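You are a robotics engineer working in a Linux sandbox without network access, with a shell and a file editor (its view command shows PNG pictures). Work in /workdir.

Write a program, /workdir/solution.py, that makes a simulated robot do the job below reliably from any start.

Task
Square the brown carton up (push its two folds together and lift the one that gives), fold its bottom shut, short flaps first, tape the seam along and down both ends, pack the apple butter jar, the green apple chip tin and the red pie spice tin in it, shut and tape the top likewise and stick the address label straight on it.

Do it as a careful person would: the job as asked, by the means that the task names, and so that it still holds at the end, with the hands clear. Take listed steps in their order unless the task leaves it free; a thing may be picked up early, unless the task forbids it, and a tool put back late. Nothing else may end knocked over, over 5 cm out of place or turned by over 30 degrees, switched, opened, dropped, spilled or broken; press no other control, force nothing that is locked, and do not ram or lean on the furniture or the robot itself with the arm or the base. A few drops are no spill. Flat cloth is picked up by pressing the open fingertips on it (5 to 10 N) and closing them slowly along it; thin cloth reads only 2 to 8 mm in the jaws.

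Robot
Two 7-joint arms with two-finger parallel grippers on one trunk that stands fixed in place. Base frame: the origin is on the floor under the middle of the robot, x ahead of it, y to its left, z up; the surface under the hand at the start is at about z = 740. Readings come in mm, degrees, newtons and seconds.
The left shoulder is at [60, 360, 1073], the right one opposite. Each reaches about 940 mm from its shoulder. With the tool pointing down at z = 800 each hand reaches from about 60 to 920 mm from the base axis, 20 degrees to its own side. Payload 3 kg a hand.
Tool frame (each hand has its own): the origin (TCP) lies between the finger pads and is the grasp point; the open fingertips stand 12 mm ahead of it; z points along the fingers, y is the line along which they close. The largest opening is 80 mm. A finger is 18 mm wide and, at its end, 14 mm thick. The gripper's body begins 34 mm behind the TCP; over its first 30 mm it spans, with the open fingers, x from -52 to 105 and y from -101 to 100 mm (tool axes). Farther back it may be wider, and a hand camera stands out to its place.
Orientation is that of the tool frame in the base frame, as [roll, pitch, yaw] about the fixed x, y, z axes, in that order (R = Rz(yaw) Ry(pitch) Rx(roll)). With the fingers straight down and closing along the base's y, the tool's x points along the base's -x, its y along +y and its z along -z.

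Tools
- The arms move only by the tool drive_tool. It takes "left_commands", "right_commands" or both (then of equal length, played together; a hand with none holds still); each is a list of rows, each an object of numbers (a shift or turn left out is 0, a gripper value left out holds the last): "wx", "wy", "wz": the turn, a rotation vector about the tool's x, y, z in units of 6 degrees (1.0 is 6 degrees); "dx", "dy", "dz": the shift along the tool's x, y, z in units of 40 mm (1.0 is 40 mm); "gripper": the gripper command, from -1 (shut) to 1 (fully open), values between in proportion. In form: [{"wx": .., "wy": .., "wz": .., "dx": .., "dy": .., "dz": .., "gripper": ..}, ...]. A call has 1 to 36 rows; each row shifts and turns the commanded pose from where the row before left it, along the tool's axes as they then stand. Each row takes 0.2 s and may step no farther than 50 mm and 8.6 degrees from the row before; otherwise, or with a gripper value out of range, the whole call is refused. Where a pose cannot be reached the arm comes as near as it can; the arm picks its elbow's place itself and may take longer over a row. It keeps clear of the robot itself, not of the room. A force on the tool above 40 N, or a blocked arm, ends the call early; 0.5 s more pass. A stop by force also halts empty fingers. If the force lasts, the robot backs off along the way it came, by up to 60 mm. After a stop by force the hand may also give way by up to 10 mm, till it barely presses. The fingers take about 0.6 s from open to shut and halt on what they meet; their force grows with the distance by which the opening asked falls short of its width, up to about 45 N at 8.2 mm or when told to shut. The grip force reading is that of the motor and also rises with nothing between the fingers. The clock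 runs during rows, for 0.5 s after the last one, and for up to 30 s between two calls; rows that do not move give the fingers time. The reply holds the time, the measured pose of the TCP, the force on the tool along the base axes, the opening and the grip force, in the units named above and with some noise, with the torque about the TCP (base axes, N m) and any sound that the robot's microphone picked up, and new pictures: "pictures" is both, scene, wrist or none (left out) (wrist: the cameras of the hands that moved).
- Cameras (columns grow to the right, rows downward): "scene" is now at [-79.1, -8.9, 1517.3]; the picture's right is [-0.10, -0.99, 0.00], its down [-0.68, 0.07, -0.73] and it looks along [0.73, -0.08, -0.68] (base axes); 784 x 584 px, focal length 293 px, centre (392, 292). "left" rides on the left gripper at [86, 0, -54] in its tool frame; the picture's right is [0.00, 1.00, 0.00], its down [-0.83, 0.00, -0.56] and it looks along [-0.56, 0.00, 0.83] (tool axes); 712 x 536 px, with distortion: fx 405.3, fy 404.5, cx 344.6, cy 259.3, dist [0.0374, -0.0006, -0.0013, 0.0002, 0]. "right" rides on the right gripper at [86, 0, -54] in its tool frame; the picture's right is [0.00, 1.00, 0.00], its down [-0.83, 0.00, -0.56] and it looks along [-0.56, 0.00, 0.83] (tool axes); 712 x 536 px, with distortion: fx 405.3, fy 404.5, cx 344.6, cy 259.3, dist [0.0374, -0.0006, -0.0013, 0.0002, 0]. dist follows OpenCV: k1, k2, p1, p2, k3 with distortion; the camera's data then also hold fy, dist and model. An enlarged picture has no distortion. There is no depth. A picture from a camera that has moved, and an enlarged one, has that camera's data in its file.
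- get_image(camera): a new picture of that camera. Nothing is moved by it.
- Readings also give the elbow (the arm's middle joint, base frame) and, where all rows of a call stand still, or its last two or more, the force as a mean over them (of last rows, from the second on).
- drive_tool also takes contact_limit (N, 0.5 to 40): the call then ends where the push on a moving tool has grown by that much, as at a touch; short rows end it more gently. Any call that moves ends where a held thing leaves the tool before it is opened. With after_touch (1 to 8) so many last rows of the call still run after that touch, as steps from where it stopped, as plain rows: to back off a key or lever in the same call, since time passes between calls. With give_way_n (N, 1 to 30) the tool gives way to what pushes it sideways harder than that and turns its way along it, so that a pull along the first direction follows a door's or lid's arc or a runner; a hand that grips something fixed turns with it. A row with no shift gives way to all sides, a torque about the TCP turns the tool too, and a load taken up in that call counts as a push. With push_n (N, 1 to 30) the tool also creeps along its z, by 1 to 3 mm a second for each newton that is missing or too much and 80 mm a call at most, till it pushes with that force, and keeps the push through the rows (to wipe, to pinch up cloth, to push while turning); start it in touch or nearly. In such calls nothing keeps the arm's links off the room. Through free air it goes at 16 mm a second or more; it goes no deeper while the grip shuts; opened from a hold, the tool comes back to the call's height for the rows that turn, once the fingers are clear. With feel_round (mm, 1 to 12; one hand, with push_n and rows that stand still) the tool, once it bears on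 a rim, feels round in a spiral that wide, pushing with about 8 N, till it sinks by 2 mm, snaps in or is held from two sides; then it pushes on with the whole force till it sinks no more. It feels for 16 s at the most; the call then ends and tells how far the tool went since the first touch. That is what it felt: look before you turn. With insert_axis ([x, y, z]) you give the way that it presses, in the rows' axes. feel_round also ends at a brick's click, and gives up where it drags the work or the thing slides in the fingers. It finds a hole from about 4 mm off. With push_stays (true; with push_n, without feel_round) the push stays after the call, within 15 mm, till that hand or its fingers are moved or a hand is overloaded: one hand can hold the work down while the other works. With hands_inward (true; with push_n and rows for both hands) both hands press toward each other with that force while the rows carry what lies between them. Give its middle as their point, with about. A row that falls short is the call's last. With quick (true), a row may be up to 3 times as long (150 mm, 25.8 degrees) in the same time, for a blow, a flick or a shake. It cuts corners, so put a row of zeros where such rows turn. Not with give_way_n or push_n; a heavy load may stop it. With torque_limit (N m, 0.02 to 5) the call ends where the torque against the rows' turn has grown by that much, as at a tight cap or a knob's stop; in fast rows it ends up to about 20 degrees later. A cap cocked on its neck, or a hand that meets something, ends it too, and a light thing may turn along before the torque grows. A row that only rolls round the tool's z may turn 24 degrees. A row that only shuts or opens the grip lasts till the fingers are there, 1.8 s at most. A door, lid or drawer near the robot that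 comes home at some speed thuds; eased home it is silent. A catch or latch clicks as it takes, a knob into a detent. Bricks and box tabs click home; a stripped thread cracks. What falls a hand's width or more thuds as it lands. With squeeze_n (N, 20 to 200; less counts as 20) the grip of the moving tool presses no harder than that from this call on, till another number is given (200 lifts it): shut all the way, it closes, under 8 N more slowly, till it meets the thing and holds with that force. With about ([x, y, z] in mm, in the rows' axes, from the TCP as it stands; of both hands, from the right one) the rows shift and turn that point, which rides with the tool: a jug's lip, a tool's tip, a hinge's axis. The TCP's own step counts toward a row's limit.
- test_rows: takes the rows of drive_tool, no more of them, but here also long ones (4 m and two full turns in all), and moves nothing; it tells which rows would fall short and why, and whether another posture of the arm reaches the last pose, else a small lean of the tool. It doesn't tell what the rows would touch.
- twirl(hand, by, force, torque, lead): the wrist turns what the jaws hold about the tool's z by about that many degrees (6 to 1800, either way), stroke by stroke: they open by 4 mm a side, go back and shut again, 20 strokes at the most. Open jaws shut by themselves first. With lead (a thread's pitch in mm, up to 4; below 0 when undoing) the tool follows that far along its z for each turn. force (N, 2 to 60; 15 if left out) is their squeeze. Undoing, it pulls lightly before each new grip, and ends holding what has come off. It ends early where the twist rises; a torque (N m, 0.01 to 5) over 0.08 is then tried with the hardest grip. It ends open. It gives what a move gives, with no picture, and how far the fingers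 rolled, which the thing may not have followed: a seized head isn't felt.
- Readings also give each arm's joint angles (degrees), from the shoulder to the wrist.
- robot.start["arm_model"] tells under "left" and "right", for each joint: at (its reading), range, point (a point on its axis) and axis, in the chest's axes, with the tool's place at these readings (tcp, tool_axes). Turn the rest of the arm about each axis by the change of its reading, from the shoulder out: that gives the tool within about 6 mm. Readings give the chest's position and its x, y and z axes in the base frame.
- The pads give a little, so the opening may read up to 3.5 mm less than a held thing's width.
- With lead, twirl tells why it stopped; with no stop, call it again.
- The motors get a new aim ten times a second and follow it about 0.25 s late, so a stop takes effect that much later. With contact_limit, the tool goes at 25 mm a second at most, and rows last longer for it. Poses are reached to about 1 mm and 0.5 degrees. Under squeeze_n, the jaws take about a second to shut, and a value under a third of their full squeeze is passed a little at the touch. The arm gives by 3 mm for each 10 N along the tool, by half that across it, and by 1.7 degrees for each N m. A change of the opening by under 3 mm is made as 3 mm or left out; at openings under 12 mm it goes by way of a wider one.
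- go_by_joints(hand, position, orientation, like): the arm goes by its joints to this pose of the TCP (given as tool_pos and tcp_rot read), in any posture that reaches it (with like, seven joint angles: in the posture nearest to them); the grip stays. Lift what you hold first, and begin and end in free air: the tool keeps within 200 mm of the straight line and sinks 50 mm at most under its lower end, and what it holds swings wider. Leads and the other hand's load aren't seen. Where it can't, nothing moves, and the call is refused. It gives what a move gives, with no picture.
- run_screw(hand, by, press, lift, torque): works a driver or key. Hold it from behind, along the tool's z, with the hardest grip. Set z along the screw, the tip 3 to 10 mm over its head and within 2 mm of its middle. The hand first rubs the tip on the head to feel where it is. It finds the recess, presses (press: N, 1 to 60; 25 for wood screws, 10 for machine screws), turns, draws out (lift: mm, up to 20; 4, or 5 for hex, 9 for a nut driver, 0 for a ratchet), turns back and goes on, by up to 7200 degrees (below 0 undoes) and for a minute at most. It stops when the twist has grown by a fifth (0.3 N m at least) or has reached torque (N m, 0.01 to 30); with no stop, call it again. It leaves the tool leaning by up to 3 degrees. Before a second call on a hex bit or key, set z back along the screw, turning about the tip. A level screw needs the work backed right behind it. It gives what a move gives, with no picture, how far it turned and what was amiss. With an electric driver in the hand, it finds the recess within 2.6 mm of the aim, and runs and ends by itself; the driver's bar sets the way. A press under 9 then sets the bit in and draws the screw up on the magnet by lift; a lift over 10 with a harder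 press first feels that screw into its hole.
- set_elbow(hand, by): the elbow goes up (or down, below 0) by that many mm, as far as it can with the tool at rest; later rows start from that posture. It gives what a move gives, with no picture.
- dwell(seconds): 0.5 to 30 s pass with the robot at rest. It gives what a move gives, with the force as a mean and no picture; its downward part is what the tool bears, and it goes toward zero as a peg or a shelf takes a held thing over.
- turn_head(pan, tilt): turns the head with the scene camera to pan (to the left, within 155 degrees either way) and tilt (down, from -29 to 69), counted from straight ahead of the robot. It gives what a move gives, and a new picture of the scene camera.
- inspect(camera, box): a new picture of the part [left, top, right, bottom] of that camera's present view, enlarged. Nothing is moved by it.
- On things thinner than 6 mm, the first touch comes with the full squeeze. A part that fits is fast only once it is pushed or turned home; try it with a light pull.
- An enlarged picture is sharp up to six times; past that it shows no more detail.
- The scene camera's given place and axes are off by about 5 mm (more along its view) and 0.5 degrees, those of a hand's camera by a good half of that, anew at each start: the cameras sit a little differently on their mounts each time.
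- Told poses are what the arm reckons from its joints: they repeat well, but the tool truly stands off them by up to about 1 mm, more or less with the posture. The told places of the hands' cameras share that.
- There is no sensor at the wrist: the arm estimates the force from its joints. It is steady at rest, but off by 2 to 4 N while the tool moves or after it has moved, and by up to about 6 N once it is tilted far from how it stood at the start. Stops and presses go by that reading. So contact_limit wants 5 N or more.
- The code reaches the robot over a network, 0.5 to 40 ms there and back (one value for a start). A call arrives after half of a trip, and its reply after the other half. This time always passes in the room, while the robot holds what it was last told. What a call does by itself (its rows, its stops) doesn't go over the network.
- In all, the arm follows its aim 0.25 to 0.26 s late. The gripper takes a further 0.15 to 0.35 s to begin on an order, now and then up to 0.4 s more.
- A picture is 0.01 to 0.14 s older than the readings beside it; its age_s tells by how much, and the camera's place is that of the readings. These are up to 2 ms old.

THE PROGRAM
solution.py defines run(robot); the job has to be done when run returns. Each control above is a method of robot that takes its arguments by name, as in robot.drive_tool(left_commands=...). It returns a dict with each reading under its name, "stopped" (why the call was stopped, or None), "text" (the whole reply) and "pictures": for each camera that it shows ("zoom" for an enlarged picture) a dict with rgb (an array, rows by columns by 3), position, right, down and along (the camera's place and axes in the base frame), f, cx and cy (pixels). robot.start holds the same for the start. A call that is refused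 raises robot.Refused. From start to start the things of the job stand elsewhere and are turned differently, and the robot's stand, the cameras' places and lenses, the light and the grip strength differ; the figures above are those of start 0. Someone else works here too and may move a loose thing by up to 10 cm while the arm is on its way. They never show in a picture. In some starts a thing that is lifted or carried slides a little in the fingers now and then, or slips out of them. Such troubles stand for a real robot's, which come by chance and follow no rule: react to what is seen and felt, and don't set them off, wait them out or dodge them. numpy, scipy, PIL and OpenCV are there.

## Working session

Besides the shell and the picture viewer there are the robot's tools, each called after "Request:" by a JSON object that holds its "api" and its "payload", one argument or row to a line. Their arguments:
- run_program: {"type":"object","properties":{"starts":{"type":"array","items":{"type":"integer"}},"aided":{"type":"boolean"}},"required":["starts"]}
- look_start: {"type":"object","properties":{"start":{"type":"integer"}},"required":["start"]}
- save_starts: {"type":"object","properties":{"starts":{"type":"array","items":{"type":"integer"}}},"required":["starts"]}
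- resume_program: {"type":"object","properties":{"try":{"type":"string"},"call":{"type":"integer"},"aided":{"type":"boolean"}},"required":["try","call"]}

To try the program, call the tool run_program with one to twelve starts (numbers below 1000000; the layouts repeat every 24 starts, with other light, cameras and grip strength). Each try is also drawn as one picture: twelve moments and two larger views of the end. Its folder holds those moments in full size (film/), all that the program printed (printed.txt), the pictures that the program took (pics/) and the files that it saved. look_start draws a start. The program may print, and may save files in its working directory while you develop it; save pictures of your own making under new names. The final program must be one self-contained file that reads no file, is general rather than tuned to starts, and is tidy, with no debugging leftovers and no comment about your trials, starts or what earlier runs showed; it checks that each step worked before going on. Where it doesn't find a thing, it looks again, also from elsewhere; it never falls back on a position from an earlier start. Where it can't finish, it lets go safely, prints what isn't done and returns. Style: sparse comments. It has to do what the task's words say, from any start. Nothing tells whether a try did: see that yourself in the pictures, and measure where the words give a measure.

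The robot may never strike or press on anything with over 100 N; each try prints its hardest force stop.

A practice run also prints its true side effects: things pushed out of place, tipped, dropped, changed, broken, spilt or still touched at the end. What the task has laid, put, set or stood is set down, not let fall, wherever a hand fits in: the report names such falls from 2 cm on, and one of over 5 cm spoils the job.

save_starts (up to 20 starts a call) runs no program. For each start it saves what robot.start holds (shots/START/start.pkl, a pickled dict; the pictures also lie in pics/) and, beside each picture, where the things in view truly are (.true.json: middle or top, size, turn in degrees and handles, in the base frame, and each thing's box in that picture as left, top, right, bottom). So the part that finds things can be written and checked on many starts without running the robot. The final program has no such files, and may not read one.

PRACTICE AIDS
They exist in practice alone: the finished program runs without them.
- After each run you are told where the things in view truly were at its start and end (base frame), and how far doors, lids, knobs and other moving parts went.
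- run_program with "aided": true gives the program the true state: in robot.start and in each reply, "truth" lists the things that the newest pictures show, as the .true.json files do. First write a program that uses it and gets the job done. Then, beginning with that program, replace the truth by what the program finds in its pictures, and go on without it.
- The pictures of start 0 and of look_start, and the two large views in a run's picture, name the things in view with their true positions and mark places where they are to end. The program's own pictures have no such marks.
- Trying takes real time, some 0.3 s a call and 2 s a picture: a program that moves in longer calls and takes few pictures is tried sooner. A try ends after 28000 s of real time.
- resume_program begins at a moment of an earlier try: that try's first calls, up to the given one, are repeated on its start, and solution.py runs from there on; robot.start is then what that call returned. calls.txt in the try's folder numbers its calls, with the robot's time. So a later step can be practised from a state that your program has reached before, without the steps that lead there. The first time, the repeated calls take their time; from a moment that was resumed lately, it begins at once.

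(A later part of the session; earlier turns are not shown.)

Request:
{"api": "run_program", "payload": {
  "starts": [15,16,17,18,19,20,21,22,23,9,14,0],
  "aided": true
}}

```text
start 15: the program ran to its end; ended at 1009 s after 461 calls; force stops 0; side effects: none; picture: runs/070_start15/film.png
truly, at the start (base frame, mm): brown carton middle [666.0, -47.0, 742.0], turned -100.0 degrees; apple butter jar middle [575.0, 115.0, 773.0], turned 104.0 degrees; brown carton inside top [622.0, -39.0, 813.0], turned -100.0 degrees; green apple chip tin middle [836.0, 120.0, 775.0], turned -22.0 degrees; red pie spice tin middle [704.0, 114.0, 767.0], turned -105.0 degrees; address label middle [592.0, -377.0, 815.0], turned -98.0 degrees; brown carton back wall middle [641.0, -185.0, 751.0], turned to 178.0 degrees (shut 90.0, open 0.0); brown carton back bottom flap middle [556.0, -169.0, 751.0], turned to 0.0 degrees (shut 90.0, open 0.0); label feeder middle [618.0, -381.0, 777.0], turned -98.0 degrees; brown carton back top flap middle [726.0, -200.0, 751.0], turned to 0.0 degrees (shut 90.0, open 0.0); brown carton left bottom flap middle [591.0, -3.0, 748.0], turned to 0.0 degrees (shut 90.0, open 0.0); brown carton front bottom flap middle [581.0, -32.0, 742.0], turned to 0.0 degrees (shut 90.0, open 0.0); brown carton left wall middle [672.0, -18.0, 748.0], turned to 2.0 degrees (shut 90.0, open 0.0); brown carton front top flap middle [751.0, -63.0, 742.0], turned to 0.0 degrees (shut 90.0, open 0.0); brown carton left top flap middle [753.0, -32.0, 748.0], turned to 0.0 degrees (shut 90.0, open 0.0)
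truly, at the end (base frame, mm): brown carton middle [608.0, -61.0, 792.0], turned -179.0 degrees; address label middle [610.0, -18.0, 845.0], turned -89.0 degrees; label feeder middle [619.0, -380.0, 777.0], turned -98.0 degrees
truly, parts that move: brown carton back wall turns from 90 (shut) to 0 (open) degrees: 178 at the start, 45 to 178 on the way, 90.1 at the end; brown carton back bottom flap turns from 90 (shut) to 0 (open) degrees: 0 at the start, -15.6 to 90.3 on the way, 90 at the end; brown carton back top flap turns from 90 (shut) to 0 (open) degrees: 0 at the start, -97.9 to 90 on the way, 90 at the end; brown carton left bottom flap turns from 90 (shut) to 0 (open) degrees: 0 at the start, 0 to 111.3 on the way, 89.7 at the end; brown carton front bottom flap turns from 90 (shut) to 0 (open) degrees: 0 at the start, 0 to 90.3 on the way, 90 at the end; brown carton left wall turns from 90 (shut) to 0 (open) degrees: 2 at the start, 2 to 135 on the way, 89.9 at the end; brown carton front top flap turns from 90 (shut) to 0 (open) degrees: 0 at the start, -98.5 to 90 on the way, 90 at the end; brown carton left top flap turns from 90 (shut) to 0 (open) degrees: 0 at the start, -8.9 to 107.8 on the way, 89.7 at the end
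done to press, call 461

start 16: the program ran to its end; ended at 1012 s after 455 calls; force stops 0; side effects: none; picture: runs/070_start16/film.png
truly, at the start (base frame, mm): brown carton middle [711.0, 101.0, 742.0], turned -84.0 degrees; apple butter jar middle [846.0, 228.0, 773.0], turned -155.0 degrees; brown carton inside top [667.0, 97.0, 813.0], turned -84.0 degrees; green apple chip tin middle [938.0, 204.0, 775.0], turned -84.0 degrees; red pie spice tin middle [683.0, 299.0, 767.0], turned -57.0 degrees; address label middle [699.0, -251.0, 815.0], turned -91.0 degrees; brown carton back bottom flap middle [641.0, -47.0, 751.0], turned to 0.0 degrees (shut 90.0, open 0.0); label feeder middle [725.0, -251.0, 777.0], turned -91.0 degrees; brown carton back wall middle [726.0, -38.0, 751.0], turned to 178.0 degrees (shut 90.0, open 0.0); brown carton front bottom flap middle [626.0, 92.0, 742.0], turned to 0.0 degrees (shut 90.0, open 0.0); brown carton left bottom flap middle [626.0, 122.0, 748.0], turned to 0.0 degrees (shut 90.0, open 0.0); brown carton back top flap middle [812.0, -29.0, 751.0], turned to 0.0 degrees (shut 90.0, open 0.0); brown carton left wall middle [708.0, 131.0, 748.0], turned to 2.0 degrees (shut 90.0, open 0.0); brown carton front top flap middle [797.0, 111.0, 742.0], turned to 0.0 degrees (shut 90.0, open 0.0); brown carton left top flap middle [790.0, 140.0, 748.0], turned to 0.0 degrees (shut 90.0, open 0.0)
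truly, at the end (base frame, mm): brown carton middle [638.0, -85.0, 792.0], turned 178.0 degrees; address label middle [637.0, -40.0, 845.0], turned -92.0 degrees; red tape gun middle [755.0, -457.0, 769.0], turned -3.0 degrees; label feeder middle [725.0, -251.0, 777.0], turned -91.0 degrees
truly, parts that move: brown carton back bottom flap turns from 90 (shut) to 0 (open) degrees: 0 at the start, -15.6 to 90.3 on the way, 90 at the end; brown carton back wall turns from 90 (shut) to 0 (open) degrees: 178 at the start, 45 to 178 on the way, 90.1 at the end; brown carton front bottom flap turns from 90 (shut) to 0 (open) degrees: 0 at the start, -0.6 to 90.3 on the way, 90 at the end; brown carton left bottom flap turns from 90 (shut) to 0 (open) degrees: 0 at the start, 0 to 111 on the way, 89.7 at the end; brown carton back top flap turns from 90 (shut) to 0 (open) degrees: 0 at the start, -94.8 to 90.3 on the way, 90.3 at the end; brown carton left wall turns from 90 (shut) to 0 (open) degrees: 2 at the start, 2 to 135 on the way, 89.9 at the end; brown carton front top flap turns from 90 (shut) to 0 (open) degrees: 0 at the start, -96.3 to 90.3 on the way, 90.3 at the end; brown carton left top flap turns from 90 (shut) to 0 (open) degrees: 0 at the start, -10.4 to 107.2 on the way, 89.9 at the end
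done to press, call 455

start 17: the program ran to its end; ended at 991 s after 456 calls; force stops 0; side effects: none; picture: runs/070_start17/film.png
truly, at the start (base frame, mm): brown carton middle [636.0, -3.0, 742.0], turned -76.0 degrees; apple butter jar middle [648.0, 185.0, 773.0], turned -136.0 degrees; brown carton inside top [593.0, -13.0, 813.0], turned -76.0 degrees; green apple chip tin middle [756.0, 235.0, 775.0], turned 78.0 degrees; red pie spice tin middle [729.0, 315.0, 767.0], turned 129.0 degrees; address label middle [574.0, -333.0, 815.0], turned -79.0 degrees; label feeder middle [600.0, -328.0, 777.0], turned -79.0 degrees; brown carton back bottom flap middle [586.0, -159.0, 751.0], turned to 0.0 degrees (shut 90.0, open 0.0); brown carton back wall middle [669.0, -139.0, 751.0], turned to 178.0 degrees (shut 90.0, open 0.0); brown carton back top flap middle [753.0, -118.0, 751.0], turned to 0.0 degrees (shut 90.0, open 0.0); brown carton front bottom flap middle [553.0, -23.0, 742.0], turned to 0.0 degrees (shut 90.0, open 0.0); brown carton left bottom flap middle [549.0, 7.0, 748.0], turned to 0.0 degrees (shut 90.0, open 0.0); brown carton left wall middle [629.0, 27.0, 748.0], turned to 2.0 degrees (shut 90.0, open 0.0); brown carton front top flap middle [720.0, 18.0, 742.0], turned to 0.0 degrees (shut 90.0, open 0.0); brown carton left top flap middle [709.0, 46.0, 748.0], turned to 0.0 degrees (shut 90.0, open 0.0); red tape gun middle [713.0, -513.0, 769.0], turned 7.0 degrees
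truly, at the end (base frame, mm): brown carton middle [608.0, -62.0, 792.0], turned -179.0 degrees; address label middle [603.0, -19.0, 845.0], turned -89.0 degrees; label feeder middle [600.0, -328.0, 777.0], turned -79.0 degrees; red tape gun middle [715.0, -513.0, 769.0], turned 7.0 degrees
truly, parts that move: brown carton back bottom flap turns from 90 (shut) to 0 (open) degrees: 0 at the start, -13.1 to 90.3 on the way, 90 at the end; brown carton back wall turns from 90 (shut) to 0 (open) degrees: 178 at the start, 45 to 178 on the way, 90.2 at the end; brown carton back top flap turns from 90 (shut) to 0 (open) degrees: 0 at the start, -97.8 to 90.3 on the way, 90.2 at the end; brown carton front bottom flap turns from 90 (shut) to 0 (open) degrees: 0 at the start, 0 to 90.3 on the way, 90 at the end; brown carton left bottom flap turns from 90 (shut) to 0 (open) degrees: 0 at the start, 0 to 111.9 on the way, 89.7 at the end; brown carton left wall turns from 90 (shut) to 0 (open) degrees: 2 at the start, 2 to 135 on the way, 89.8 at the end; brown carton front top flap turns from 90 (shut) to 0 (open) degrees: 0 at the start, -98.5 to 90.2 on the way, 90.2 at the end; brown carton left top flap turns from 90 (shut) to 0 (open) degrees: 0 at the start, -8.8 to 107.7 on the way, 89.8 at the end
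done to press, call 456

start 18: the program ran to its end; ended at 1009 s after 455 calls; force stops 0; side effects: none; picture: runs/070_start18/film.png
truly, at the start (base frame, mm): brown carton middle [653.0, 60.0, 742.0], turned -101.0 degrees; apple butter jar middle [633.0, 248.0, 773.0], turned 1.0 degrees; brown carton inside top [609.0, 69.0, 813.0], turned -101.0 degrees; green apple chip tin middle [718.0, 233.0, 775.0], turned -60.0 degrees; red pie spice tin middle [753.0, 317.0, 767.0], turned 108.0 degrees; address label middle [566.0, -320.0, 815.0], turned -101.0 degrees; brown carton right bottom flap middle [540.0, -91.0, 744.0], turned to -0.0 degrees (shut 90.0, open 0.0); brown carton back bottom flap middle [542.0, -61.0, 751.0], turned to 0.0 degrees (shut 90.0, open 0.0); brown carton right wall middle [621.0, -107.0, 744.0], turned to 2.0 degrees (shut 90.0, open 0.0); brown carton back wall middle [627.0, -77.0, 751.0], turned to 178.0 degrees (shut 90.0, open 0.0); label feeder middle [592.0, -325.0, 777.0], turned -101.0 degrees; brown carton back top flap middle [712.0, -93.0, 751.0], turned to 0.0 degrees (shut 90.0, open 0.0); brown carton front bottom flap middle [568.0, 77.0, 742.0], turned to 0.0 degrees (shut 90.0, open 0.0); brown carton left bottom flap middle [578.0, 105.0, 748.0], turned to 0.0 degrees (shut 90.0, open 0.0); brown carton left wall middle [659.0, 90.0, 748.0], turned to 2.0 degrees (shut 90.0, open 0.0); brown carton front top flap middle [738.0, 44.0, 742.0], turned to 0.0 degrees (shut 90.0, open 0.0)
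truly, at the end (base frame, mm): brown carton middle [613.0, -65.0, 792.0], turned -178.0 degrees; address label middle [612.0, -21.0, 845.0], turned -88.0 degrees; label feeder middle [592.0, -326.0, 777.0], turned -101.0 degrees
truly, parts that move: brown carton right bottom flap turns from 90 (shut) to 0 (open) degrees: -0 at the start, -0 to 111.4 on the way, 89.8 at the end; brown carton back bottom flap turns from 90 (shut) to 0 (open) degrees: 0 at the start, -14.3 to 90.3 on the way, 90 at the end; brown carton right wall turns from 90 (shut) to 0 (open) degrees: 2 at the start, 2 to 135 on the way, 89.9 at the end; brown carton back wall turns from 90 (shut) to 0 (open) degrees: 178 at the start, 45 to 178 on the way, 90.1 at the end; brown carton back top flap turns from 90 (shut) to 0 (open) degrees: 0 at the start, -97.7 to 90.3 on the way, 90.3 at the end; brown carton front bottom flap turns from 90 (shut) to 0 (open) degrees: 0 at the start, -0.1 to 90.3 on the way, 90 at the end; brown carton left bottom flap turns from 90 (shut) to 0 (open) degrees: 0 at the start, 0 to 111.4 on the way, 89.7 at the end; brown carton left wall turns from 90 (shut) to 0 (open) degrees: 2 at the start, 2 to 135 on the way, 89.9 at the end
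done to press, call 455

start 19: the program ran to its end; ended at 990 s after 452 calls; force stops 0; side effects: none; picture: runs/070_start19/film.png
truly, at the start (base frame, mm): brown carton middle [669.0, -2.0, 742.0], turned -99.0 degrees; apple butter jar middle [646.0, 189.0, 773.0], turned -124.0 degrees; brown carton inside top [625.0, 5.0, 813.0], turned -99.0 degrees; green apple chip tin middle [734.0, 291.0, 775.0], turned 37.0 degrees; red pie spice tin middle [800.0, 183.0, 767.0], turned -45.0 degrees; address label middle [673.0, -333.0, 815.0], turned -75.0 degrees; label feeder middle [698.0, -326.0, 777.0], turned -75.0 degrees; brown carton back wall middle [647.0, -140.0, 751.0], turned to 178.0 degrees (shut 90.0, open 0.0); brown carton back top flap middle [733.0, -153.0, 751.0], turned to 0.0 degrees (shut 90.0, open 0.0); brown carton back bottom flap middle [562.0, -127.0, 751.0], turned to 0.0 degrees (shut 90.0, open 0.0); brown carton front top flap middle [754.0, -15.0, 742.0], turned to 0.0 degrees (shut 90.0, open 0.0); brown carton front bottom flap middle [584.0, 12.0, 742.0], turned to 0.0 degrees (shut 90.0, open 0.0); brown carton left wall middle [674.0, 28.0, 748.0], turned to 2.0 degrees (shut 90.0, open 0.0); red tape gun middle [702.0, -503.0, 769.0], turned -11.0 degrees; brown carton left top flap middle [755.0, 15.0, 748.0], turned to 0.0 degrees (shut 90.0, open 0.0); brown carton left bottom flap middle [592.0, 41.0, 748.0], turned to 0.0 degrees (shut 90.0, open 0.0)
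truly, at the end (base frame, mm): brown carton middle [592.0, -64.0, 792.0], turned -179.0 degrees; address label middle [591.0, -19.0, 845.0], turned -89.0 degrees; label feeder middle [698.0, -326.0, 777.0], turned -75.0 degrees; red tape gun middle [702.0, -508.0, 769.0], turned -11.0 degrees
truly, parts that move: brown carton back wall turns from 90 (shut) to 0 (open) degrees: 178 at the start, 45 to 178 on the way, 90.1 at the end; brown carton back top flap turns from 90 (shut) to 0 (open) degrees: 0 at the start, -95.1 to 89.6 on the way, 89.6 at the end; brown carton back bottom flap turns from 90 (shut) to 0 (open) degrees: 0 at the start, -12.5 to 90.2 on the way, 90 at the end; brown carton front top flap turns from 90 (shut) to 0 (open) degrees: 0 at the start, -97.1 to 90 on the way, 89.6 at the end; brown carton front bottom flap turns from 90 (shut) to 0 (open) degrees: 0 at the start, -0.2 to 90.1 on the way, 90 at the end; brown carton left wall turns from 90 (shut) to 0 (open) degrees: 2 at the start, 2 to 135 on the way, 89.9 at the end; brown carton left top flap turns from 90 (shut) to 0 (open) degrees: 0 at the start, -7.3 to 107 on the way, 89.6 at the end; brown carton left bottom flap turns from 90 (shut) to 0 (open) degrees: 0 at the start, 0 to 110.4 on the way, 89.7 at the end
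done to press, call 452

start 20: the program ran to its end; ended at 114 s after 77 calls; force stops 0; side effects: none; picture: runs/070_start20/film.png
truly, at the start (base frame, mm): brown carton middle [708.0, 52.0, 742.0], turned -86.0 degrees; apple butter jar middle [609.0, 210.0, 773.0], turned 110.0 degrees; brown carton inside top [663.0, 49.0, 813.0], turned -86.0 degrees; green apple chip tin middle [803.0, 371.0, 775.0], turned -131.0 degrees; red pie spice tin middle [904.0, 62.0, 767.0], turned -176.0 degrees; address label middle [774.0, -282.0, 815.0], turned -71.0 degrees; brown carton back bottom flap middle [631.0, -94.0, 751.0], turned to 0.0 degrees (shut 90.0, open 0.0); brown carton back wall middle [717.0, -88.0, 751.0], turned to 178.0 degrees (shut 90.0, open 0.0); label feeder middle [799.0, -274.0, 777.0], turned -71.0 degrees; brown carton back top flap middle [804.0, -82.0, 751.0], turned to 0.0 degrees (shut 90.0, open 0.0); brown carton left bottom flap middle [623.0, 76.0, 748.0], turned to 0.0 degrees (shut 90.0, open 0.0); brown carton front bottom flap middle [622.0, 46.0, 742.0], turned to 0.0 degrees (shut 90.0, open 0.0); brown carton left wall middle [706.0, 82.0, 748.0], turned to 2.0 degrees (shut 90.0, open 0.0); brown carton front top flap middle [794.0, 58.0, 742.0], turned to 0.0 degrees (shut 90.0, open 0.0); red tape gun middle [777.0, -448.0, 769.0], turned -3.0 degrees; brown carton left top flap middle [788.0, 88.0, 748.0], turned to 0.0 degrees (shut 90.0, open 0.0)
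truly, at the end (base frame, mm): brown carton middle [708.0, 52.0, 742.0], turned -86.0 degrees; apple butter jar middle [609.0, 210.0, 773.0], turned 110.0 degrees; brown carton inside top [663.0, 49.0, 813.0], turned -86.0 degrees; green apple chip tin middle [605.0, 441.0, 775.0], turned -131.0 degrees; red pie spice tin middle [904.0, 62.0, 767.0], turned -176.0 degrees; address label middle [774.0, -282.0, 815.0], turned -71.0 degrees; brown carton front top flap middle [794.0, 58.0, 742.0], turned to 0.0 degrees (shut 90.0, open 0.0); brown carton left top flap middle [788.0, 88.0, 748.0], turned to 0.0 degrees (shut 90.0, open 0.0); brown carton back top flap middle [804.0, -82.0, 751.0], turned to 0.0 degrees (shut 90.0, open 0.0); brown carton left wall middle [706.0, 82.0, 748.0], turned to 2.0 degrees (shut 90.0, open 0.0); leaflet middle [1077.0, -71.0, 873.0], turned -98.0 degrees; brown carton back wall middle [717.0, -88.0, 751.0], turned to 178.0 degrees (shut 90.0, open 0.0); brown carton right wall middle [720.0, -118.0, 744.0], turned to 2.0 degrees (shut 90.0, open 0.0); brown carton left bottom flap middle [623.0, 76.0, 748.0], turned to 0.0 degrees (shut 90.0, open 0.0); brown carton front bottom flap middle [622.0, 46.0, 742.0], turned to 0.0 degrees (shut 90.0, open 0.0); brown carton back bottom flap middle [631.0, -94.0, 751.0], turned to 0.0 degrees (shut 90.0, open 0.0)
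truly, parts that move: brown carton back bottom flap turns from 90 (shut) to 0 (open) degrees: 0 at the start, 0 to 0 on the way, 0 at the end; brown carton back wall turns from 90 (shut) to 0 (open) degrees: 178 at the start, 178 to 178 on the way, 178 at the end; brown carton back top flap turns from 90 (shut) to 0 (open) degrees: 0 at the start, 0 to 0 on the way, 0 at the end; brown carton left bottom flap turns from 90 (shut) to 0 (open) degrees: 0 at the start, 0 to 0 on the way, 0 at the end; brown carton front bottom flap turns from 90 (shut) to 0 (open) degrees: 0 at the start, 0 to 0 on the way, 0 at the end; brown carton left wall turns from 90 (shut) to 0 (open) degrees: 2 at the start, 2 to 2 on the way, 2 at the end; brown carton front top flap turns from 90 (shut) to 0 (open) degrees: 0 at the start, 0 to 0 on the way, 0 at the end; brown carton left top flap turns from 90 (shut) to 0 (open) degrees: 0 at the start, 0 to 0 on the way, 0 at the end
Trying again: the red pie spice tin is not where it was
Trying again: the red pie spice tin is not where it was
Trying again: the red pie spice tin is not where it was
Trying again: the red pie spice tin is not where it was
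Trying again: the red pie spice tin is not where it was
FAILED room at call 77: Trouble('the red pie spice tin is not where it was')

start 21: the program ran to its end; ended at 1003 s after 456 calls; force stops 0; side effects: none; picture: runs/070_start21/film.png
truly, at the start (base frame, mm): brown carton middle [723.0, 56.0, 742.0], turned -106.0 degrees; apple butter jar middle [641.0, 225.0, 773.0], turned 57.0 degrees; brown carton inside top [680.0, 69.0, 813.0], turned -106.0 degrees; green apple chip tin middle [636.0, 363.0, 775.0], turned -135.0 degrees; red pie spice tin middle [826.0, 273.0, 767.0], turned 46.0 degrees; address label middle [706.0, -255.0, 815.0], turned -115.0 degrees; brown carton back wall middle [683.0, -78.0, 751.0], turned to 178.0 degrees (shut 90.0, open 0.0); brown carton back bottom flap middle [600.0, -54.0, 751.0], turned to 0.0 degrees (shut 90.0, open 0.0); brown carton right bottom flap middle [596.0, -84.0, 744.0], turned to -0.0 degrees (shut 90.0, open 0.0); brown carton back top flap middle [766.0, -102.0, 751.0], turned to 0.0 degrees (shut 90.0, open 0.0); label feeder middle [729.0, -266.0, 777.0], turned -115.0 degrees; brown carton front bottom flap middle [640.0, 80.0, 742.0], turned to 0.0 degrees (shut 90.0, open 0.0); brown carton left wall middle [731.0, 85.0, 748.0], turned to 2.0 degrees (shut 90.0, open 0.0); brown carton front top flap middle [805.0, 32.0, 742.0], turned to 0.0 degrees (shut 90.0, open 0.0); brown carton left bottom flap middle [652.0, 108.0, 748.0], turned to 0.0 degrees (shut 90.0, open 0.0); brown carton left top flap middle [810.0, 62.0, 748.0], turned to 0.0 degrees (shut 90.0, open 0.0)
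truly, at the end (base frame, mm): brown carton middle [646.0, -84.0, 792.0], turned 179.0 degrees; address label middle [648.0, -41.0, 845.0], turned -92.0 degrees; label feeder middle [729.0, -266.0, 777.0], turned -115.0 degrees
truly, parts that move: brown carton back wall turns from 90 (shut) to 0 (open) degrees: 178 at the start, 45 to 178 on the way, 90.1 at the end; brown carton back bottom flap turns from 90 (shut) to 0 (open) degrees: 0 at the start, -15.3 to 90 on the way, 90 at the end; brown carton right bottom flap turns from 90 (shut) to 0 (open) degrees: -0 at the start, -0 to 111.5 on the way, 89.7 at the end; brown carton back top flap turns from 90 (shut) to 0 (open) degrees: 0 at the start, -97.2 to 90.3 on the way, 90.3 at the end; brown carton front bottom flap turns from 90 (shut) to 0 (open) degrees: 0 at the start, 0 to 90 on the way, 90 at the end; brown carton left wall turns from 90 (shut) to 0 (open) degrees: 2 at the start, 2 to 135 on the way, 89.9 at the end; brown carton front top flap turns from 90 (shut) to 0 (open) degrees: 0 at the start, -97.5 to 90.3 on the way, 90.3 at the end; brown carton left bottom flap turns from 90 (shut) to 0 (open) degrees: 0 at the start, 0 to 111 on the way, 89.7 at the end
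done to press, call 456

start 22: the program ran to its end; ended at 220 s after 120 calls; force stops 0; side effects: none; picture: runs/070_start22/film.png
truly, at the start (base frame, mm): brown carton middle [587.0, 181.0, 742.0], turned -88.0 degrees; apple butter jar middle [789.0, 324.0, 773.0], turned 128.0 degrees; brown carton inside top [543.0, 180.0, 813.0], turned -88.0 degrees; green apple chip tin middle [836.0, 224.0, 775.0], turned 150.0 degrees; red pie spice tin middle [604.0, 394.0, 767.0], turned 114.0 degrees; address label middle [720.0, -196.0, 815.0], turned -84.0 degrees; brown carton left bottom flap middle [504.0, 208.0, 748.0], turned to 0.0 degrees (shut 90.0, open 0.0); brown carton left wall middle [586.0, 211.0, 748.0], turned to 2.0 degrees (shut 90.0, open 0.0); brown carton back top flap middle [679.0, 45.0, 751.0], turned to 0.0 degrees (shut 90.0, open 0.0); brown carton front bottom flap middle [501.0, 178.0, 742.0], turned to 0.0 degrees (shut 90.0, open 0.0); brown carton back wall middle [592.0, 41.0, 751.0], turned to 178.0 degrees (shut 90.0, open 0.0); brown carton left top flap middle [669.0, 214.0, 748.0], turned to 0.0 degrees (shut 90.0, open 0.0); brown carton back bottom flap middle [506.0, 38.0, 751.0], turned to 0.0 degrees (shut 90.0, open 0.0); label feeder middle [746.0, -194.0, 777.0], turned -84.0 degrees; brown carton front top flap middle [674.0, 184.0, 742.0], turned to 0.0 degrees (shut 90.0, open 0.0); leaflet middle [949.0, -54.0, 873.0], turned -89.0 degrees
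truly, at the end (base frame, mm): brown carton middle [609.0, 112.0, 742.0], turned -91.0 degrees; apple butter jar middle [757.0, 514.0, 773.0], turned 128.0 degrees; green apple chip tin middle [555.0, 514.0, 775.0], turned 150.0 degrees; red pie spice tin middle [658.0, 514.0, 767.0], turned 100.0 degrees; address label middle [720.0, -196.0, 815.0], turned -84.0 degrees; brown carton back wall middle [609.0, 116.0, 885.0], turned to 88.4 degrees (shut 90.0, open 0.0); brown carton back bottom flap middle [523.0, 117.0, 885.0], turned to 0.0 degrees (shut 90.0, open 0.0); brown carton back top flap middle [696.0, 115.0, 885.0], turned to 0.0 degrees (shut 90.0, open 0.0); brown carton right wall middle [608.0, 12.0, 814.0], turned to 91.6 degrees (shut 90.0, open 0.0); brown carton right bottom flap middle [526.0, 13.0, 814.0], turned to 0.0 degrees (shut 90.0, open 0.0); brown carton right top flap middle [691.0, 11.0, 814.0], turned to 0.0 degrees (shut 90.0, open 0.0); brown carton left wall middle [611.0, 216.0, 814.0], turned to 91.6 degrees (shut 90.0, open 0.0); brown carton left bottom flap middle [528.0, 217.0, 814.0], turned to -0.0 degrees (shut 90.0, open 0.0); brown carton left top flap middle [693.0, 215.0, 814.0], turned to -0.0 degrees (shut 90.0, open 0.0); brown carton front bottom flap middle [523.0, 113.0, 742.0], turned to 0.0 degrees (shut 90.0, open 0.0); label feeder middle [746.0, -194.0, 777.0], turned -84.0 degrees
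truly, parts that move: brown carton left bottom flap turns from 90 (shut) to 0 (open) degrees: 0 at the start, 0 to 0 on the way, -0 at the end; brown carton left wall turns from 90 (shut) to 0 (open) degrees: 2 at the start, 2 to 135 on the way, 91.6 at the end; brown carton back top flap turns from 90 (shut) to 0 (open) degrees: 0 at the start, 0 to 0 on the way, 0 at the end; brown carton front bottom flap turns from 90 (shut) to 0 (open) degrees: 0 at the start, 0 to 0 on the way, 0 at the end; brown carton back wall turns from 90 (shut) to 0 (open) degrees: 178 at the start, 45 to 178 on the way, 88.4 at the end; brown carton left top flap turns from 90 (shut) to 0 (open) degrees: 0 at the start, 0 to 0 on the way, -0 at the end; brown carton back bottom flap turns from 90 (shut) to 0 (open) degrees: 0 at the start, 0 to 0 on the way, 0 at the end; brown carton front top flap turns from 90 (shut) to 0 (open) degrees: 0 at the start, 0 to 0 on the way, 0 at the end
Trying again: the carton is not seen opened up
Trying again: the flat carton is not to be seen
Trying again: the flat carton is not to be seen
FAILED square at call 120: Trouble('the flat carton is not to be seen')

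start 23: the program ran to its end; ended at 930 s after 432 calls; force stops 0; side effects: none; picture: runs/070_start23/film.png
truly, at the start (base frame, mm): brown carton middle [709.0, 43.0, 742.0], turned -78.0 degrees; apple butter jar middle [865.0, 303.0, 773.0], turned 65.0 degrees; brown carton inside top [666.0, 34.0, 813.0], turned -78.0 degrees; green apple chip tin middle [765.0, 343.0, 775.0], turned -168.0 degrees; red pie spice tin middle [555.0, 189.0, 767.0], turned -149.0 degrees; address label middle [632.0, -300.0, 815.0], turned -89.0 degrees; brown carton back bottom flap middle [654.0, -112.0, 751.0], turned to 0.0 degrees (shut 90.0, open 0.0); label feeder middle [658.0, -300.0, 777.0], turned -89.0 degrees; brown carton left bottom flap middle [622.0, 55.0, 748.0], turned to 0.0 degrees (shut 90.0, open 0.0); brown carton front bottom flap middle [625.0, 25.0, 742.0], turned to 0.0 degrees (shut 90.0, open 0.0); brown carton back wall middle [739.0, -93.0, 751.0], turned to 178.0 degrees (shut 90.0, open 0.0); brown carton left wall middle [703.0, 73.0, 748.0], turned to 2.0 degrees (shut 90.0, open 0.0); brown carton left top flap middle [783.0, 90.0, 748.0], turned to 0.0 degrees (shut 90.0, open 0.0); brown carton back top flap middle [823.0, -75.0, 751.0], turned to 0.0 degrees (shut 90.0, open 0.0)
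truly, at the end (base frame, mm): brown carton middle [606.0, -57.0, 792.0], turned -178.0 degrees; address label middle [632.0, -300.0, 815.0], turned -89.0 degrees; label feeder middle [658.0, -300.0, 777.0], turned -89.0 degrees; red tape gun middle [770.0, -475.0, 769.0], turned 6.0 degrees
truly, parts that move: brown carton back bottom flap turns from 90 (shut) to 0 (open) degrees: 0 at the start, -12.4 to 90.2 on the way, 90 at the end; brown carton left bottom flap turns from 90 (shut) to 0 (open) degrees: 0 at the start, 0 to 110.5 on the way, 89.7 at the end; brown carton front bottom flap turns from 90 (shut) to 0 (open) degrees: 0 at the start, -0.6 to 90.2 on the way, 90 at the end; brown carton back wall turns from 90 (shut) to 0 (open) degrees: 178 at the start, 45 to 178 on the way, 90.1 at the end; brown carton left wall turns from 90 (shut) to 0 (open) degrees: 2 at the start, 2 to 135 on the way, 89.9 at the end; brown carton left top flap turns from 90 (shut) to 0 (open) degrees: 0 at the start, -7.2 to 108 on the way, 90 at the end; brown carton back top flap turns from 90 (shut) to 0 (open) degrees: 0 at the start, -97.8 to 90.3 on the way, 90.3 at the end; brown carton right bottom flap turns from 90 (shut) to 0 (open) degrees: -0 at the start, -0 to 112.2 on the way, 89.7 at the end
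Trying again: the robot refused a move (it found no way there; nothing moved)
Trying again: the robot refused a move (it found no way there; nothing moved)
FAILED label at call 429: Trouble('the robot refused a move (it found no way there; nothing moved)')

start 9: the program ran to its end; ended at 911 s after 432 calls; force stops 0; side effects: none; picture: runs/070_start9/film.png
truly, at the start (base frame, mm): brown carton middle [608.0, 5.0, 742.0], turned -96.0 degrees; apple butter jar middle [306.0, -37.0, 773.0], turned 36.0 degrees; brown carton inside top [564.0, 9.0, 813.0], turned -96.0 degrees; green apple chip tin middle [480.0, 324.0, 775.0], turned -75.0 degrees; red pie spice tin middle [359.0, 152.0, 767.0], turned -9.0 degrees; address label middle [331.0, -328.0, 815.0], turned -113.0 degrees; brown carton back bottom flap middle [508.0, -126.0, 751.0], turned to 0.0 degrees (shut 90.0, open 0.0); label feeder middle [355.0, -338.0, 777.0], turned -113.0 degrees; brown carton back wall middle [594.0, -134.0, 751.0], turned to 178.0 degrees (shut 90.0, open 0.0); brown carton back top flap middle [680.0, -143.0, 751.0], turned to 0.0 degrees (shut 90.0, open 0.0); brown carton left bottom flap middle [529.0, 43.0, 748.0], turned to 0.0 degrees (shut 90.0, open 0.0); brown carton left wall middle [611.0, 35.0, 748.0], turned to 2.0 degrees (shut 90.0, open 0.0); brown carton front bottom flap middle [522.0, 14.0, 742.0], turned to 0.0 degrees (shut 90.0, open 0.0); brown carton left top flap middle [693.0, 26.0, 748.0], turned to 0.0 degrees (shut 90.0, open 0.0); brown carton front top flap middle [694.0, -4.0, 742.0], turned to 0.0 degrees (shut 90.0, open 0.0); red tape gun middle [539.0, -530.0, 769.0], turned 4.0 degrees
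truly, at the end (base frame, mm): brown carton middle [534.0, 7.0, 792.0], turned -170.0 degrees; address label middle [331.0, -328.0, 815.0], turned -113.0 degrees; label feeder middle [355.0, -338.0, 777.0], turned -113.0 degrees; red tape gun middle [540.0, -532.0, 769.0], turned 3.0 degrees; brown carton right top flap middle [456.0, 66.0, 839.0], turned to 90.0 degrees (shut 90.0, open 0.0); brown carton right wall middle [421.0, 60.0, 792.0], turned to 89.9 degrees (shut 90.0, open 0.0); brown carton front top flap middle [527.0, 42.0, 843.0], turned to 90.3 degrees (shut 90.0, open 0.0)
truly, parts that move: brown carton back bottom flap turns from 90 (shut) to 0 (open) degrees: 0 at the start, -11 to 90.3 on the way, 90 at the end; brown carton back wall turns from 90 (shut) to 0 (open) degrees: 178 at the start, 45 to 178 on the way, 90.1 at the end; brown carton back top flap turns from 90 (shut) to 0 (open) degrees: 0 at the start, -95.7 to 90.3 on the way, 90.3 at the end; brown carton left bottom flap turns from 90 (shut) to 0 (open) degrees: 0 at the start, 0 to 111 on the way, 89.7 at the end; brown carton left wall turns from 90 (shut) to 0 (open) degrees: 2 at the start, 2 to 135 on the way, 89.9 at the end; brown carton front bottom flap turns from 90 (shut) to 0 (open) degrees: 0 at the start, 0 to 90.3 on the way, 90 at the end; brown carton left top flap turns from 90 (shut) to 0 (open) degrees: 0 at the start, -5 to 109.8 on the way, 90 at the end; brown carton front top flap turns from 90 (shut) to 0 (open) degrees: 0 at the start, -98.4 to 90.3 on the way, 90.3 at the end
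Trying again: stopped in row 7 (right hand): the held thing left the tool; the commanded pose is now the measured one
Trying again: a pose was out of reach
Trying again: a pose was out of reach
FAILED label at call 432: Trouble('a pose was out of reach')

start 14: the program ran to its end; ended at 989 s after 451 calls; force stops 0; side effects: none; picture: runs/070_start14/film.png
truly, at the start (base frame, mm): brown carton middle [629.0, 117.0, 742.0], turned -88.0 degrees; apple butter jar middle [591.0, 453.0, 773.0], turned -112.0 degrees; brown carton inside top [585.0, 115.0, 813.0], turned -88.0 degrees; green apple chip tin middle [558.0, 290.0, 775.0], turned -75.0 degrees; red pie spice tin middle [730.0, 287.0, 767.0], turned 134.0 degrees; address label middle [541.0, -214.0, 815.0], turned -95.0 degrees; brown carton back bottom flap middle [548.0, -26.0, 751.0], turned to 0.0 degrees (shut 90.0, open 0.0); label feeder middle [567.0, -217.0, 777.0], turned -95.0 degrees; brown carton back wall middle [634.0, -23.0, 751.0], turned to 178.0 degrees (shut 90.0, open 0.0); brown carton front bottom flap middle [543.0, 114.0, 742.0], turned to 0.0 degrees (shut 90.0, open 0.0); brown carton left bottom flap middle [546.0, 144.0, 748.0], turned to 0.0 degrees (shut 90.0, open 0.0); brown carton back top flap middle [720.0, -20.0, 751.0], turned to 0.0 degrees (shut 90.0, open 0.0); brown carton left wall middle [628.0, 147.0, 748.0], turned to 2.0 degrees (shut 90.0, open 0.0); brown carton front top flap middle [716.0, 120.0, 742.0], turned to 0.0 degrees (shut 90.0, open 0.0); brown carton left top flap middle [711.0, 150.0, 748.0], turned to 0.0 degrees (shut 90.0, open 0.0)
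truly, at the end (base frame, mm): brown carton middle [611.0, -56.0, 792.0], turned -179.0 degrees; address label middle [608.0, -12.0, 845.0], turned -89.0 degrees; label feeder middle [567.0, -217.0, 777.0], turned -95.0 degrees
truly, parts that move: brown carton back bottom flap turns from 90 (shut) to 0 (open) degrees: 0 at the start, -14.9 to 90.1 on the way, 90 at the end; brown carton back wall turns from 90 (shut) to 0 (open) degrees: 178 at the start, 45 to 178 on the way, 90.2 at the end; brown carton front bottom flap turns from 90 (shut) to 0 (open) degrees: 0 at the start, 0 to 90.2 on the way, 90 at the end; brown carton left bottom flap turns from 90 (shut) to 0 (open) degrees: 0 at the start, 0 to 110.6 on the way, 89.7 at the end; brown carton back top flap turns from 90 (shut) to 0 (open) degrees: 0 at the start, -95.7 to 90.1 on the way, 90 at the end; brown carton left wall turns from 90 (shut) to 0 (open) degrees: 2 at the start, 2 to 135 on the way, 89.8 at the end; brown carton front top flap turns from 90 (shut) to 0 (open) degrees: 0 at the start, -97.4 to 90 on the way, 90 at the end; brown carton left top flap turns from 90 (shut) to 0 (open) degrees: 0 at the start, -9.7 to 107.2 on the way, 89.7 at the end
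done to press, call 451

start 0: the program ran to its end; ended at 947 s after 442 calls; force stops 0; side effects: none; picture: runs/070_start0/film.png
truly, at the start (base frame, mm): brown carton middle [646.0, -33.0, 742.0], turned -85.0 degrees; apple butter jar middle [726.0, 272.0, 773.0], turned 1.0 degrees; brown carton inside top [601.0, -38.0, 813.0], turned -85.0 degrees; green apple chip tin middle [732.0, 158.0, 775.0], turned -71.0 degrees; red pie spice tin middle [810.0, 46.0, 767.0], turned 113.0 degrees; address label middle [626.0, -371.0, 815.0], turned -71.0 degrees; brown carton back bottom flap middle [573.0, -181.0, 751.0], turned to 0.0 degrees (shut 90.0, open 0.0); label feeder middle [650.0, -362.0, 777.0], turned -71.0 degrees; brown carton back wall middle [659.0, -173.0, 751.0], turned to 178.0 degrees (shut 90.0, open 0.0); brown carton left bottom flap middle [561.0, -11.0, 748.0], turned to 0.0 degrees (shut 90.0, open 0.0); brown carton left wall middle [643.0, -3.0, 748.0], turned to 2.0 degrees (shut 90.0, open 0.0); brown carton front bottom flap middle [560.0, -42.0, 742.0], turned to 0.0 degrees (shut 90.0, open 0.0); brown carton back top flap middle [745.0, -164.0, 751.0], turned to 0.0 degrees (shut 90.0, open 0.0); brown carton left top flap middle [725.0, 5.0, 748.0], turned to 0.0 degrees (shut 90.0, open 0.0); brown carton front top flap middle [731.0, -25.0, 742.0], turned to 0.0 degrees (shut 90.0, open 0.0)
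truly, at the end (base frame, mm): brown carton middle [613.0, -59.0, 792.0], turned -178.0 degrees; address label middle [626.0, -371.0, 815.0], turned -71.0 degrees; brown carton front top flap middle [611.0, -23.0, 843.0], turned to 90.1 degrees (shut 90.0, open 0.0); brown carton back top flap middle [609.0, 49.0, 843.0], turned to 90.1 degrees (shut 90.0, open 0.0); brown carton right top flap middle [544.0, 11.0, 839.0], turned to 89.8 degrees (shut 90.0, open 0.0); brown carton left top flap middle [676.0, 15.0, 839.0], turned to 89.8 degrees (shut 90.0, open 0.0); brown carton back wall middle [607.0, 85.0, 792.0], turned to 90.1 degrees (shut 90.0, open 0.0); brown carton right wall middle [508.0, 9.0, 792.0], turned to 89.9 degrees (shut 90.0, open 0.0); brown carton left wall middle [712.0, 17.0, 792.0], turned to 89.9 degrees (shut 90.0, open 0.0); red tape gun middle [857.0, -183.0, 800.0], turned 140.0 degrees
truly, parts that move: brown carton back bottom flap turns from 90 (shut) to 0 (open) degrees: 0 at the start, -16.4 to 90.2 on the way, 90 at the end; brown carton back wall turns from 90 (shut) to 0 (open) degrees: 178 at the start, 45 to 178 on the way, 90.1 at the end; brown carton left bottom flap turns from 90 (shut) to 0 (open) degrees: 0 at the start, 0 to 111.9 on the way, 89.7 at the end; brown carton left wall turns from 90 (shut) to 0 (open) degrees: 2 at the start, 2 to 135 on the way, 89.9 at the end; brown carton front bottom flap turns from 90 (shut) to 0 (open) degrees: 0 at the start, -0.7 to 90.2 on the way, 90 at the end; brown carton back top flap turns from 90 (shut) to 0 (open) degrees: 0 at the start, -100 to 90.1 on the way, 90.1 at the end; brown carton left top flap turns from 90 (shut) to 0 (open) degrees: 0 at the start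, -9.8 to 107.4 on the way, 89.8 at the end; brown carton front top flap turns from 90 (shut) to 0 (open) degrees: 0 at the start, -98.4 to 90.1 on the way, 90.1 at the end
Trying again: the apple butter jar is not where it was
Trying again: stopped in row 12 (right hand): the held thing left the tool; the commanded pose is now the measured one
Trying again: the tape gun is not to be seen
Trying again: the tape gun is not to be seen
FAILED gunback at call 442: Trouble('the tape gun is not to be seen')
```

```bash
cd /workdir; cat lg.sh; grep -n -B12 -A6 "held thing left" runs/070_start0/log.txt | cut -c1-260
```

```text
#!/bin/sh
# lg.sh RUN FROM TO [width] : compact log between two patterns (Q=1 keeps joints)
sed -n "/$2/,/$3/p" /workdir/runs/$1*/log.txt | grep -v "^  File\|^    [a-z~^]\|>home:\|>swing:" | sed 's/drive [a-z_]*:[0-9]*>//; s/_logged_box:[0-9]*>//; s/ T[-0-9.]*,[-0-9.,]*//g; s/\[[0-9.]*\] //; s/; the commanded pose.*//' | { if [ -z "$Q" ]; then sed 's/ q[-0-9,]*//g'; else cat; fi; } | cut -c1-${4:-170}
500-390 [864.0] drive tape_seam:1581>run_tape:1520 |r p340.8,8.4,945.8 F-1.2,0.0,-4.0 T-0.09,-0.01,-0.07 o22.1 g45 q21,0,18,161,135,70,-52 
501-391 [865.5] drive run_tape:1522>bear:1490 |r p350.6,8.8,945.6 F-3.3,-0.4,-4.6 T-0.42,0.05,-0.30 o22.1 g45 q20,2,17,159,134,70,-51 
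502-392 [866.7] drive run_tape:1522>bear:1490 |r p352.5,9.0,945.2 F-6.6,-0.3,-5.0 T-0.23,0.43,-0.25 o22.1 g45 q20,2,17,159,134,70,-50 heard: rip
503-393 [869.2] drive run_tape:1523>roll:1500 |r p352.1,9.7,904.6 F-5.0,-1.1,-4.6 T-0.25,0.37,0.12 o22.1 g45 q20,11,16,157,133,73,-57 heard: rip, rip
504-394 [870.8] drive tape_seam:1581>run_tape:1525 |r p375.6,9.9,932.7 F-1.5,0.1,-5.1 T-0.17,0.00,-0.12 o22.1 g45 q19,6,16,154,129,67,-39 
505-395 [872.3] drive tape_seam:1581>run_tape:1525 |r p400.2,10.6,951.1 F-2.2,-1.9,-5.5 T-0.07,-0.11,-0.13 o22.1 g45 q18,4,15,151,123,64,-22 
506-396 [873.5] drive tape_seam:1581>run_tape:1525 |r p411.4,11.0,957.1 F-2.6,-2.4,-4.5 T-0.18,-0.05,-0.17 o22.1 g45 q17,5,15,149,121,63,-16 heard: snap
507-397 [874.4] drive tape_seam:1581>run_tape:1528 |r p383.6,10.0,956.9 F-2.4,-0.8,-4.5 T0.02,-0.22,-0.06 o22.1 g45 q18,2,16,153,124,64,-18 
508-398 [876.4] drive tape_seam:1583>leave_seam:1538 |r p383.6,10.7,1053.2 F-2.5,-0.9,-4.1 T-0.11,-0.05,-0.30 o22.1 g46 q22,-15,14,154,119,58,-2 
509-399 [880.7] drive tape_seam:1583>leave_seam:1540 |l p450.4,449.3,1050.0 F-1.0,-0.1,-0.1 T-0.04,0.13,-0.13 o59.5 g0 q-142,36,133,146,-28,64,10 
510-400 [883.1] drive tape_seam:1583>leave_seam:1542 |r p582.0,17.4,1103.5 F-2.9,-1.2,-5.2 T0.00,-0.30,-0.27 o22.1 g45 q16,10,7,117,90,65,54 
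511-401 [883.1] get_i tape_seam:1585>put_gun_down:1948 back B=90.0 back T=90.1 front B=90.0 front T=90.1 left T=89.8 left wall=89.9 right T=89.8 right wall=89.9 [613.0, -59.0, 792.0] -178.0 90
512:402 [885.9] drive put_gun_down:1948>put_gun_down:1412 |r p657.9,-208.7,1078.3 F-2.4,0.0,-0.1 o0.0 g35 q1,19,-5,104,66,87,47 STOP stopped in row 12 (right hand): the held thing left the tool; the commanded pose is now the measured one heard: thud
513:!! Trying again: stopped in row 12 (right hand): the held thing left the tool; the commanded pose is now the measured one
514-403 [887.6] drive run_stages:1939>let_go:703 |r p665.1,-262.7,1102.1 F-2.8,-0.2,-1.5 o0.0 g35 q-3,20,-7,99,64,93,49 
515-404 [891.0] drive let_go:706>home:687 |r p450.2,-450.5,1050.3 F-1.0,0.5,-0.3 o0.0 g35 q-4,-25,-9,147,-5,58,-10 
516-405 [891.0] inspe _logged_box:1920>locate_box:833  [613.0, -59.0, 792.0] -178.0 90
517-406 [894.7] drive locate_box:841>look_over:741 |l p523.8,9.1,1079.8 F-1.0,0.9,-0.1 o79.4 g0 q-102,-7,138,110,5,64,35 
518-407 [894.7] get_i locate_box:841>look_over:742 back B=90.0 back T=90.1 front B=90.0 front T=90.1 left T=89.8 left wall=89.9 right T=89.8 right wall=89.9 [613.0, -59.0, 792.0] -178.0 90
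519-408 [898.0] drive locate_box:843>home:687 |l p448.4,449.9,1049.8 F-0.1,-0.4,-0.4 o79.4 g0 q-134,43,126,145,-36,68,16 
```

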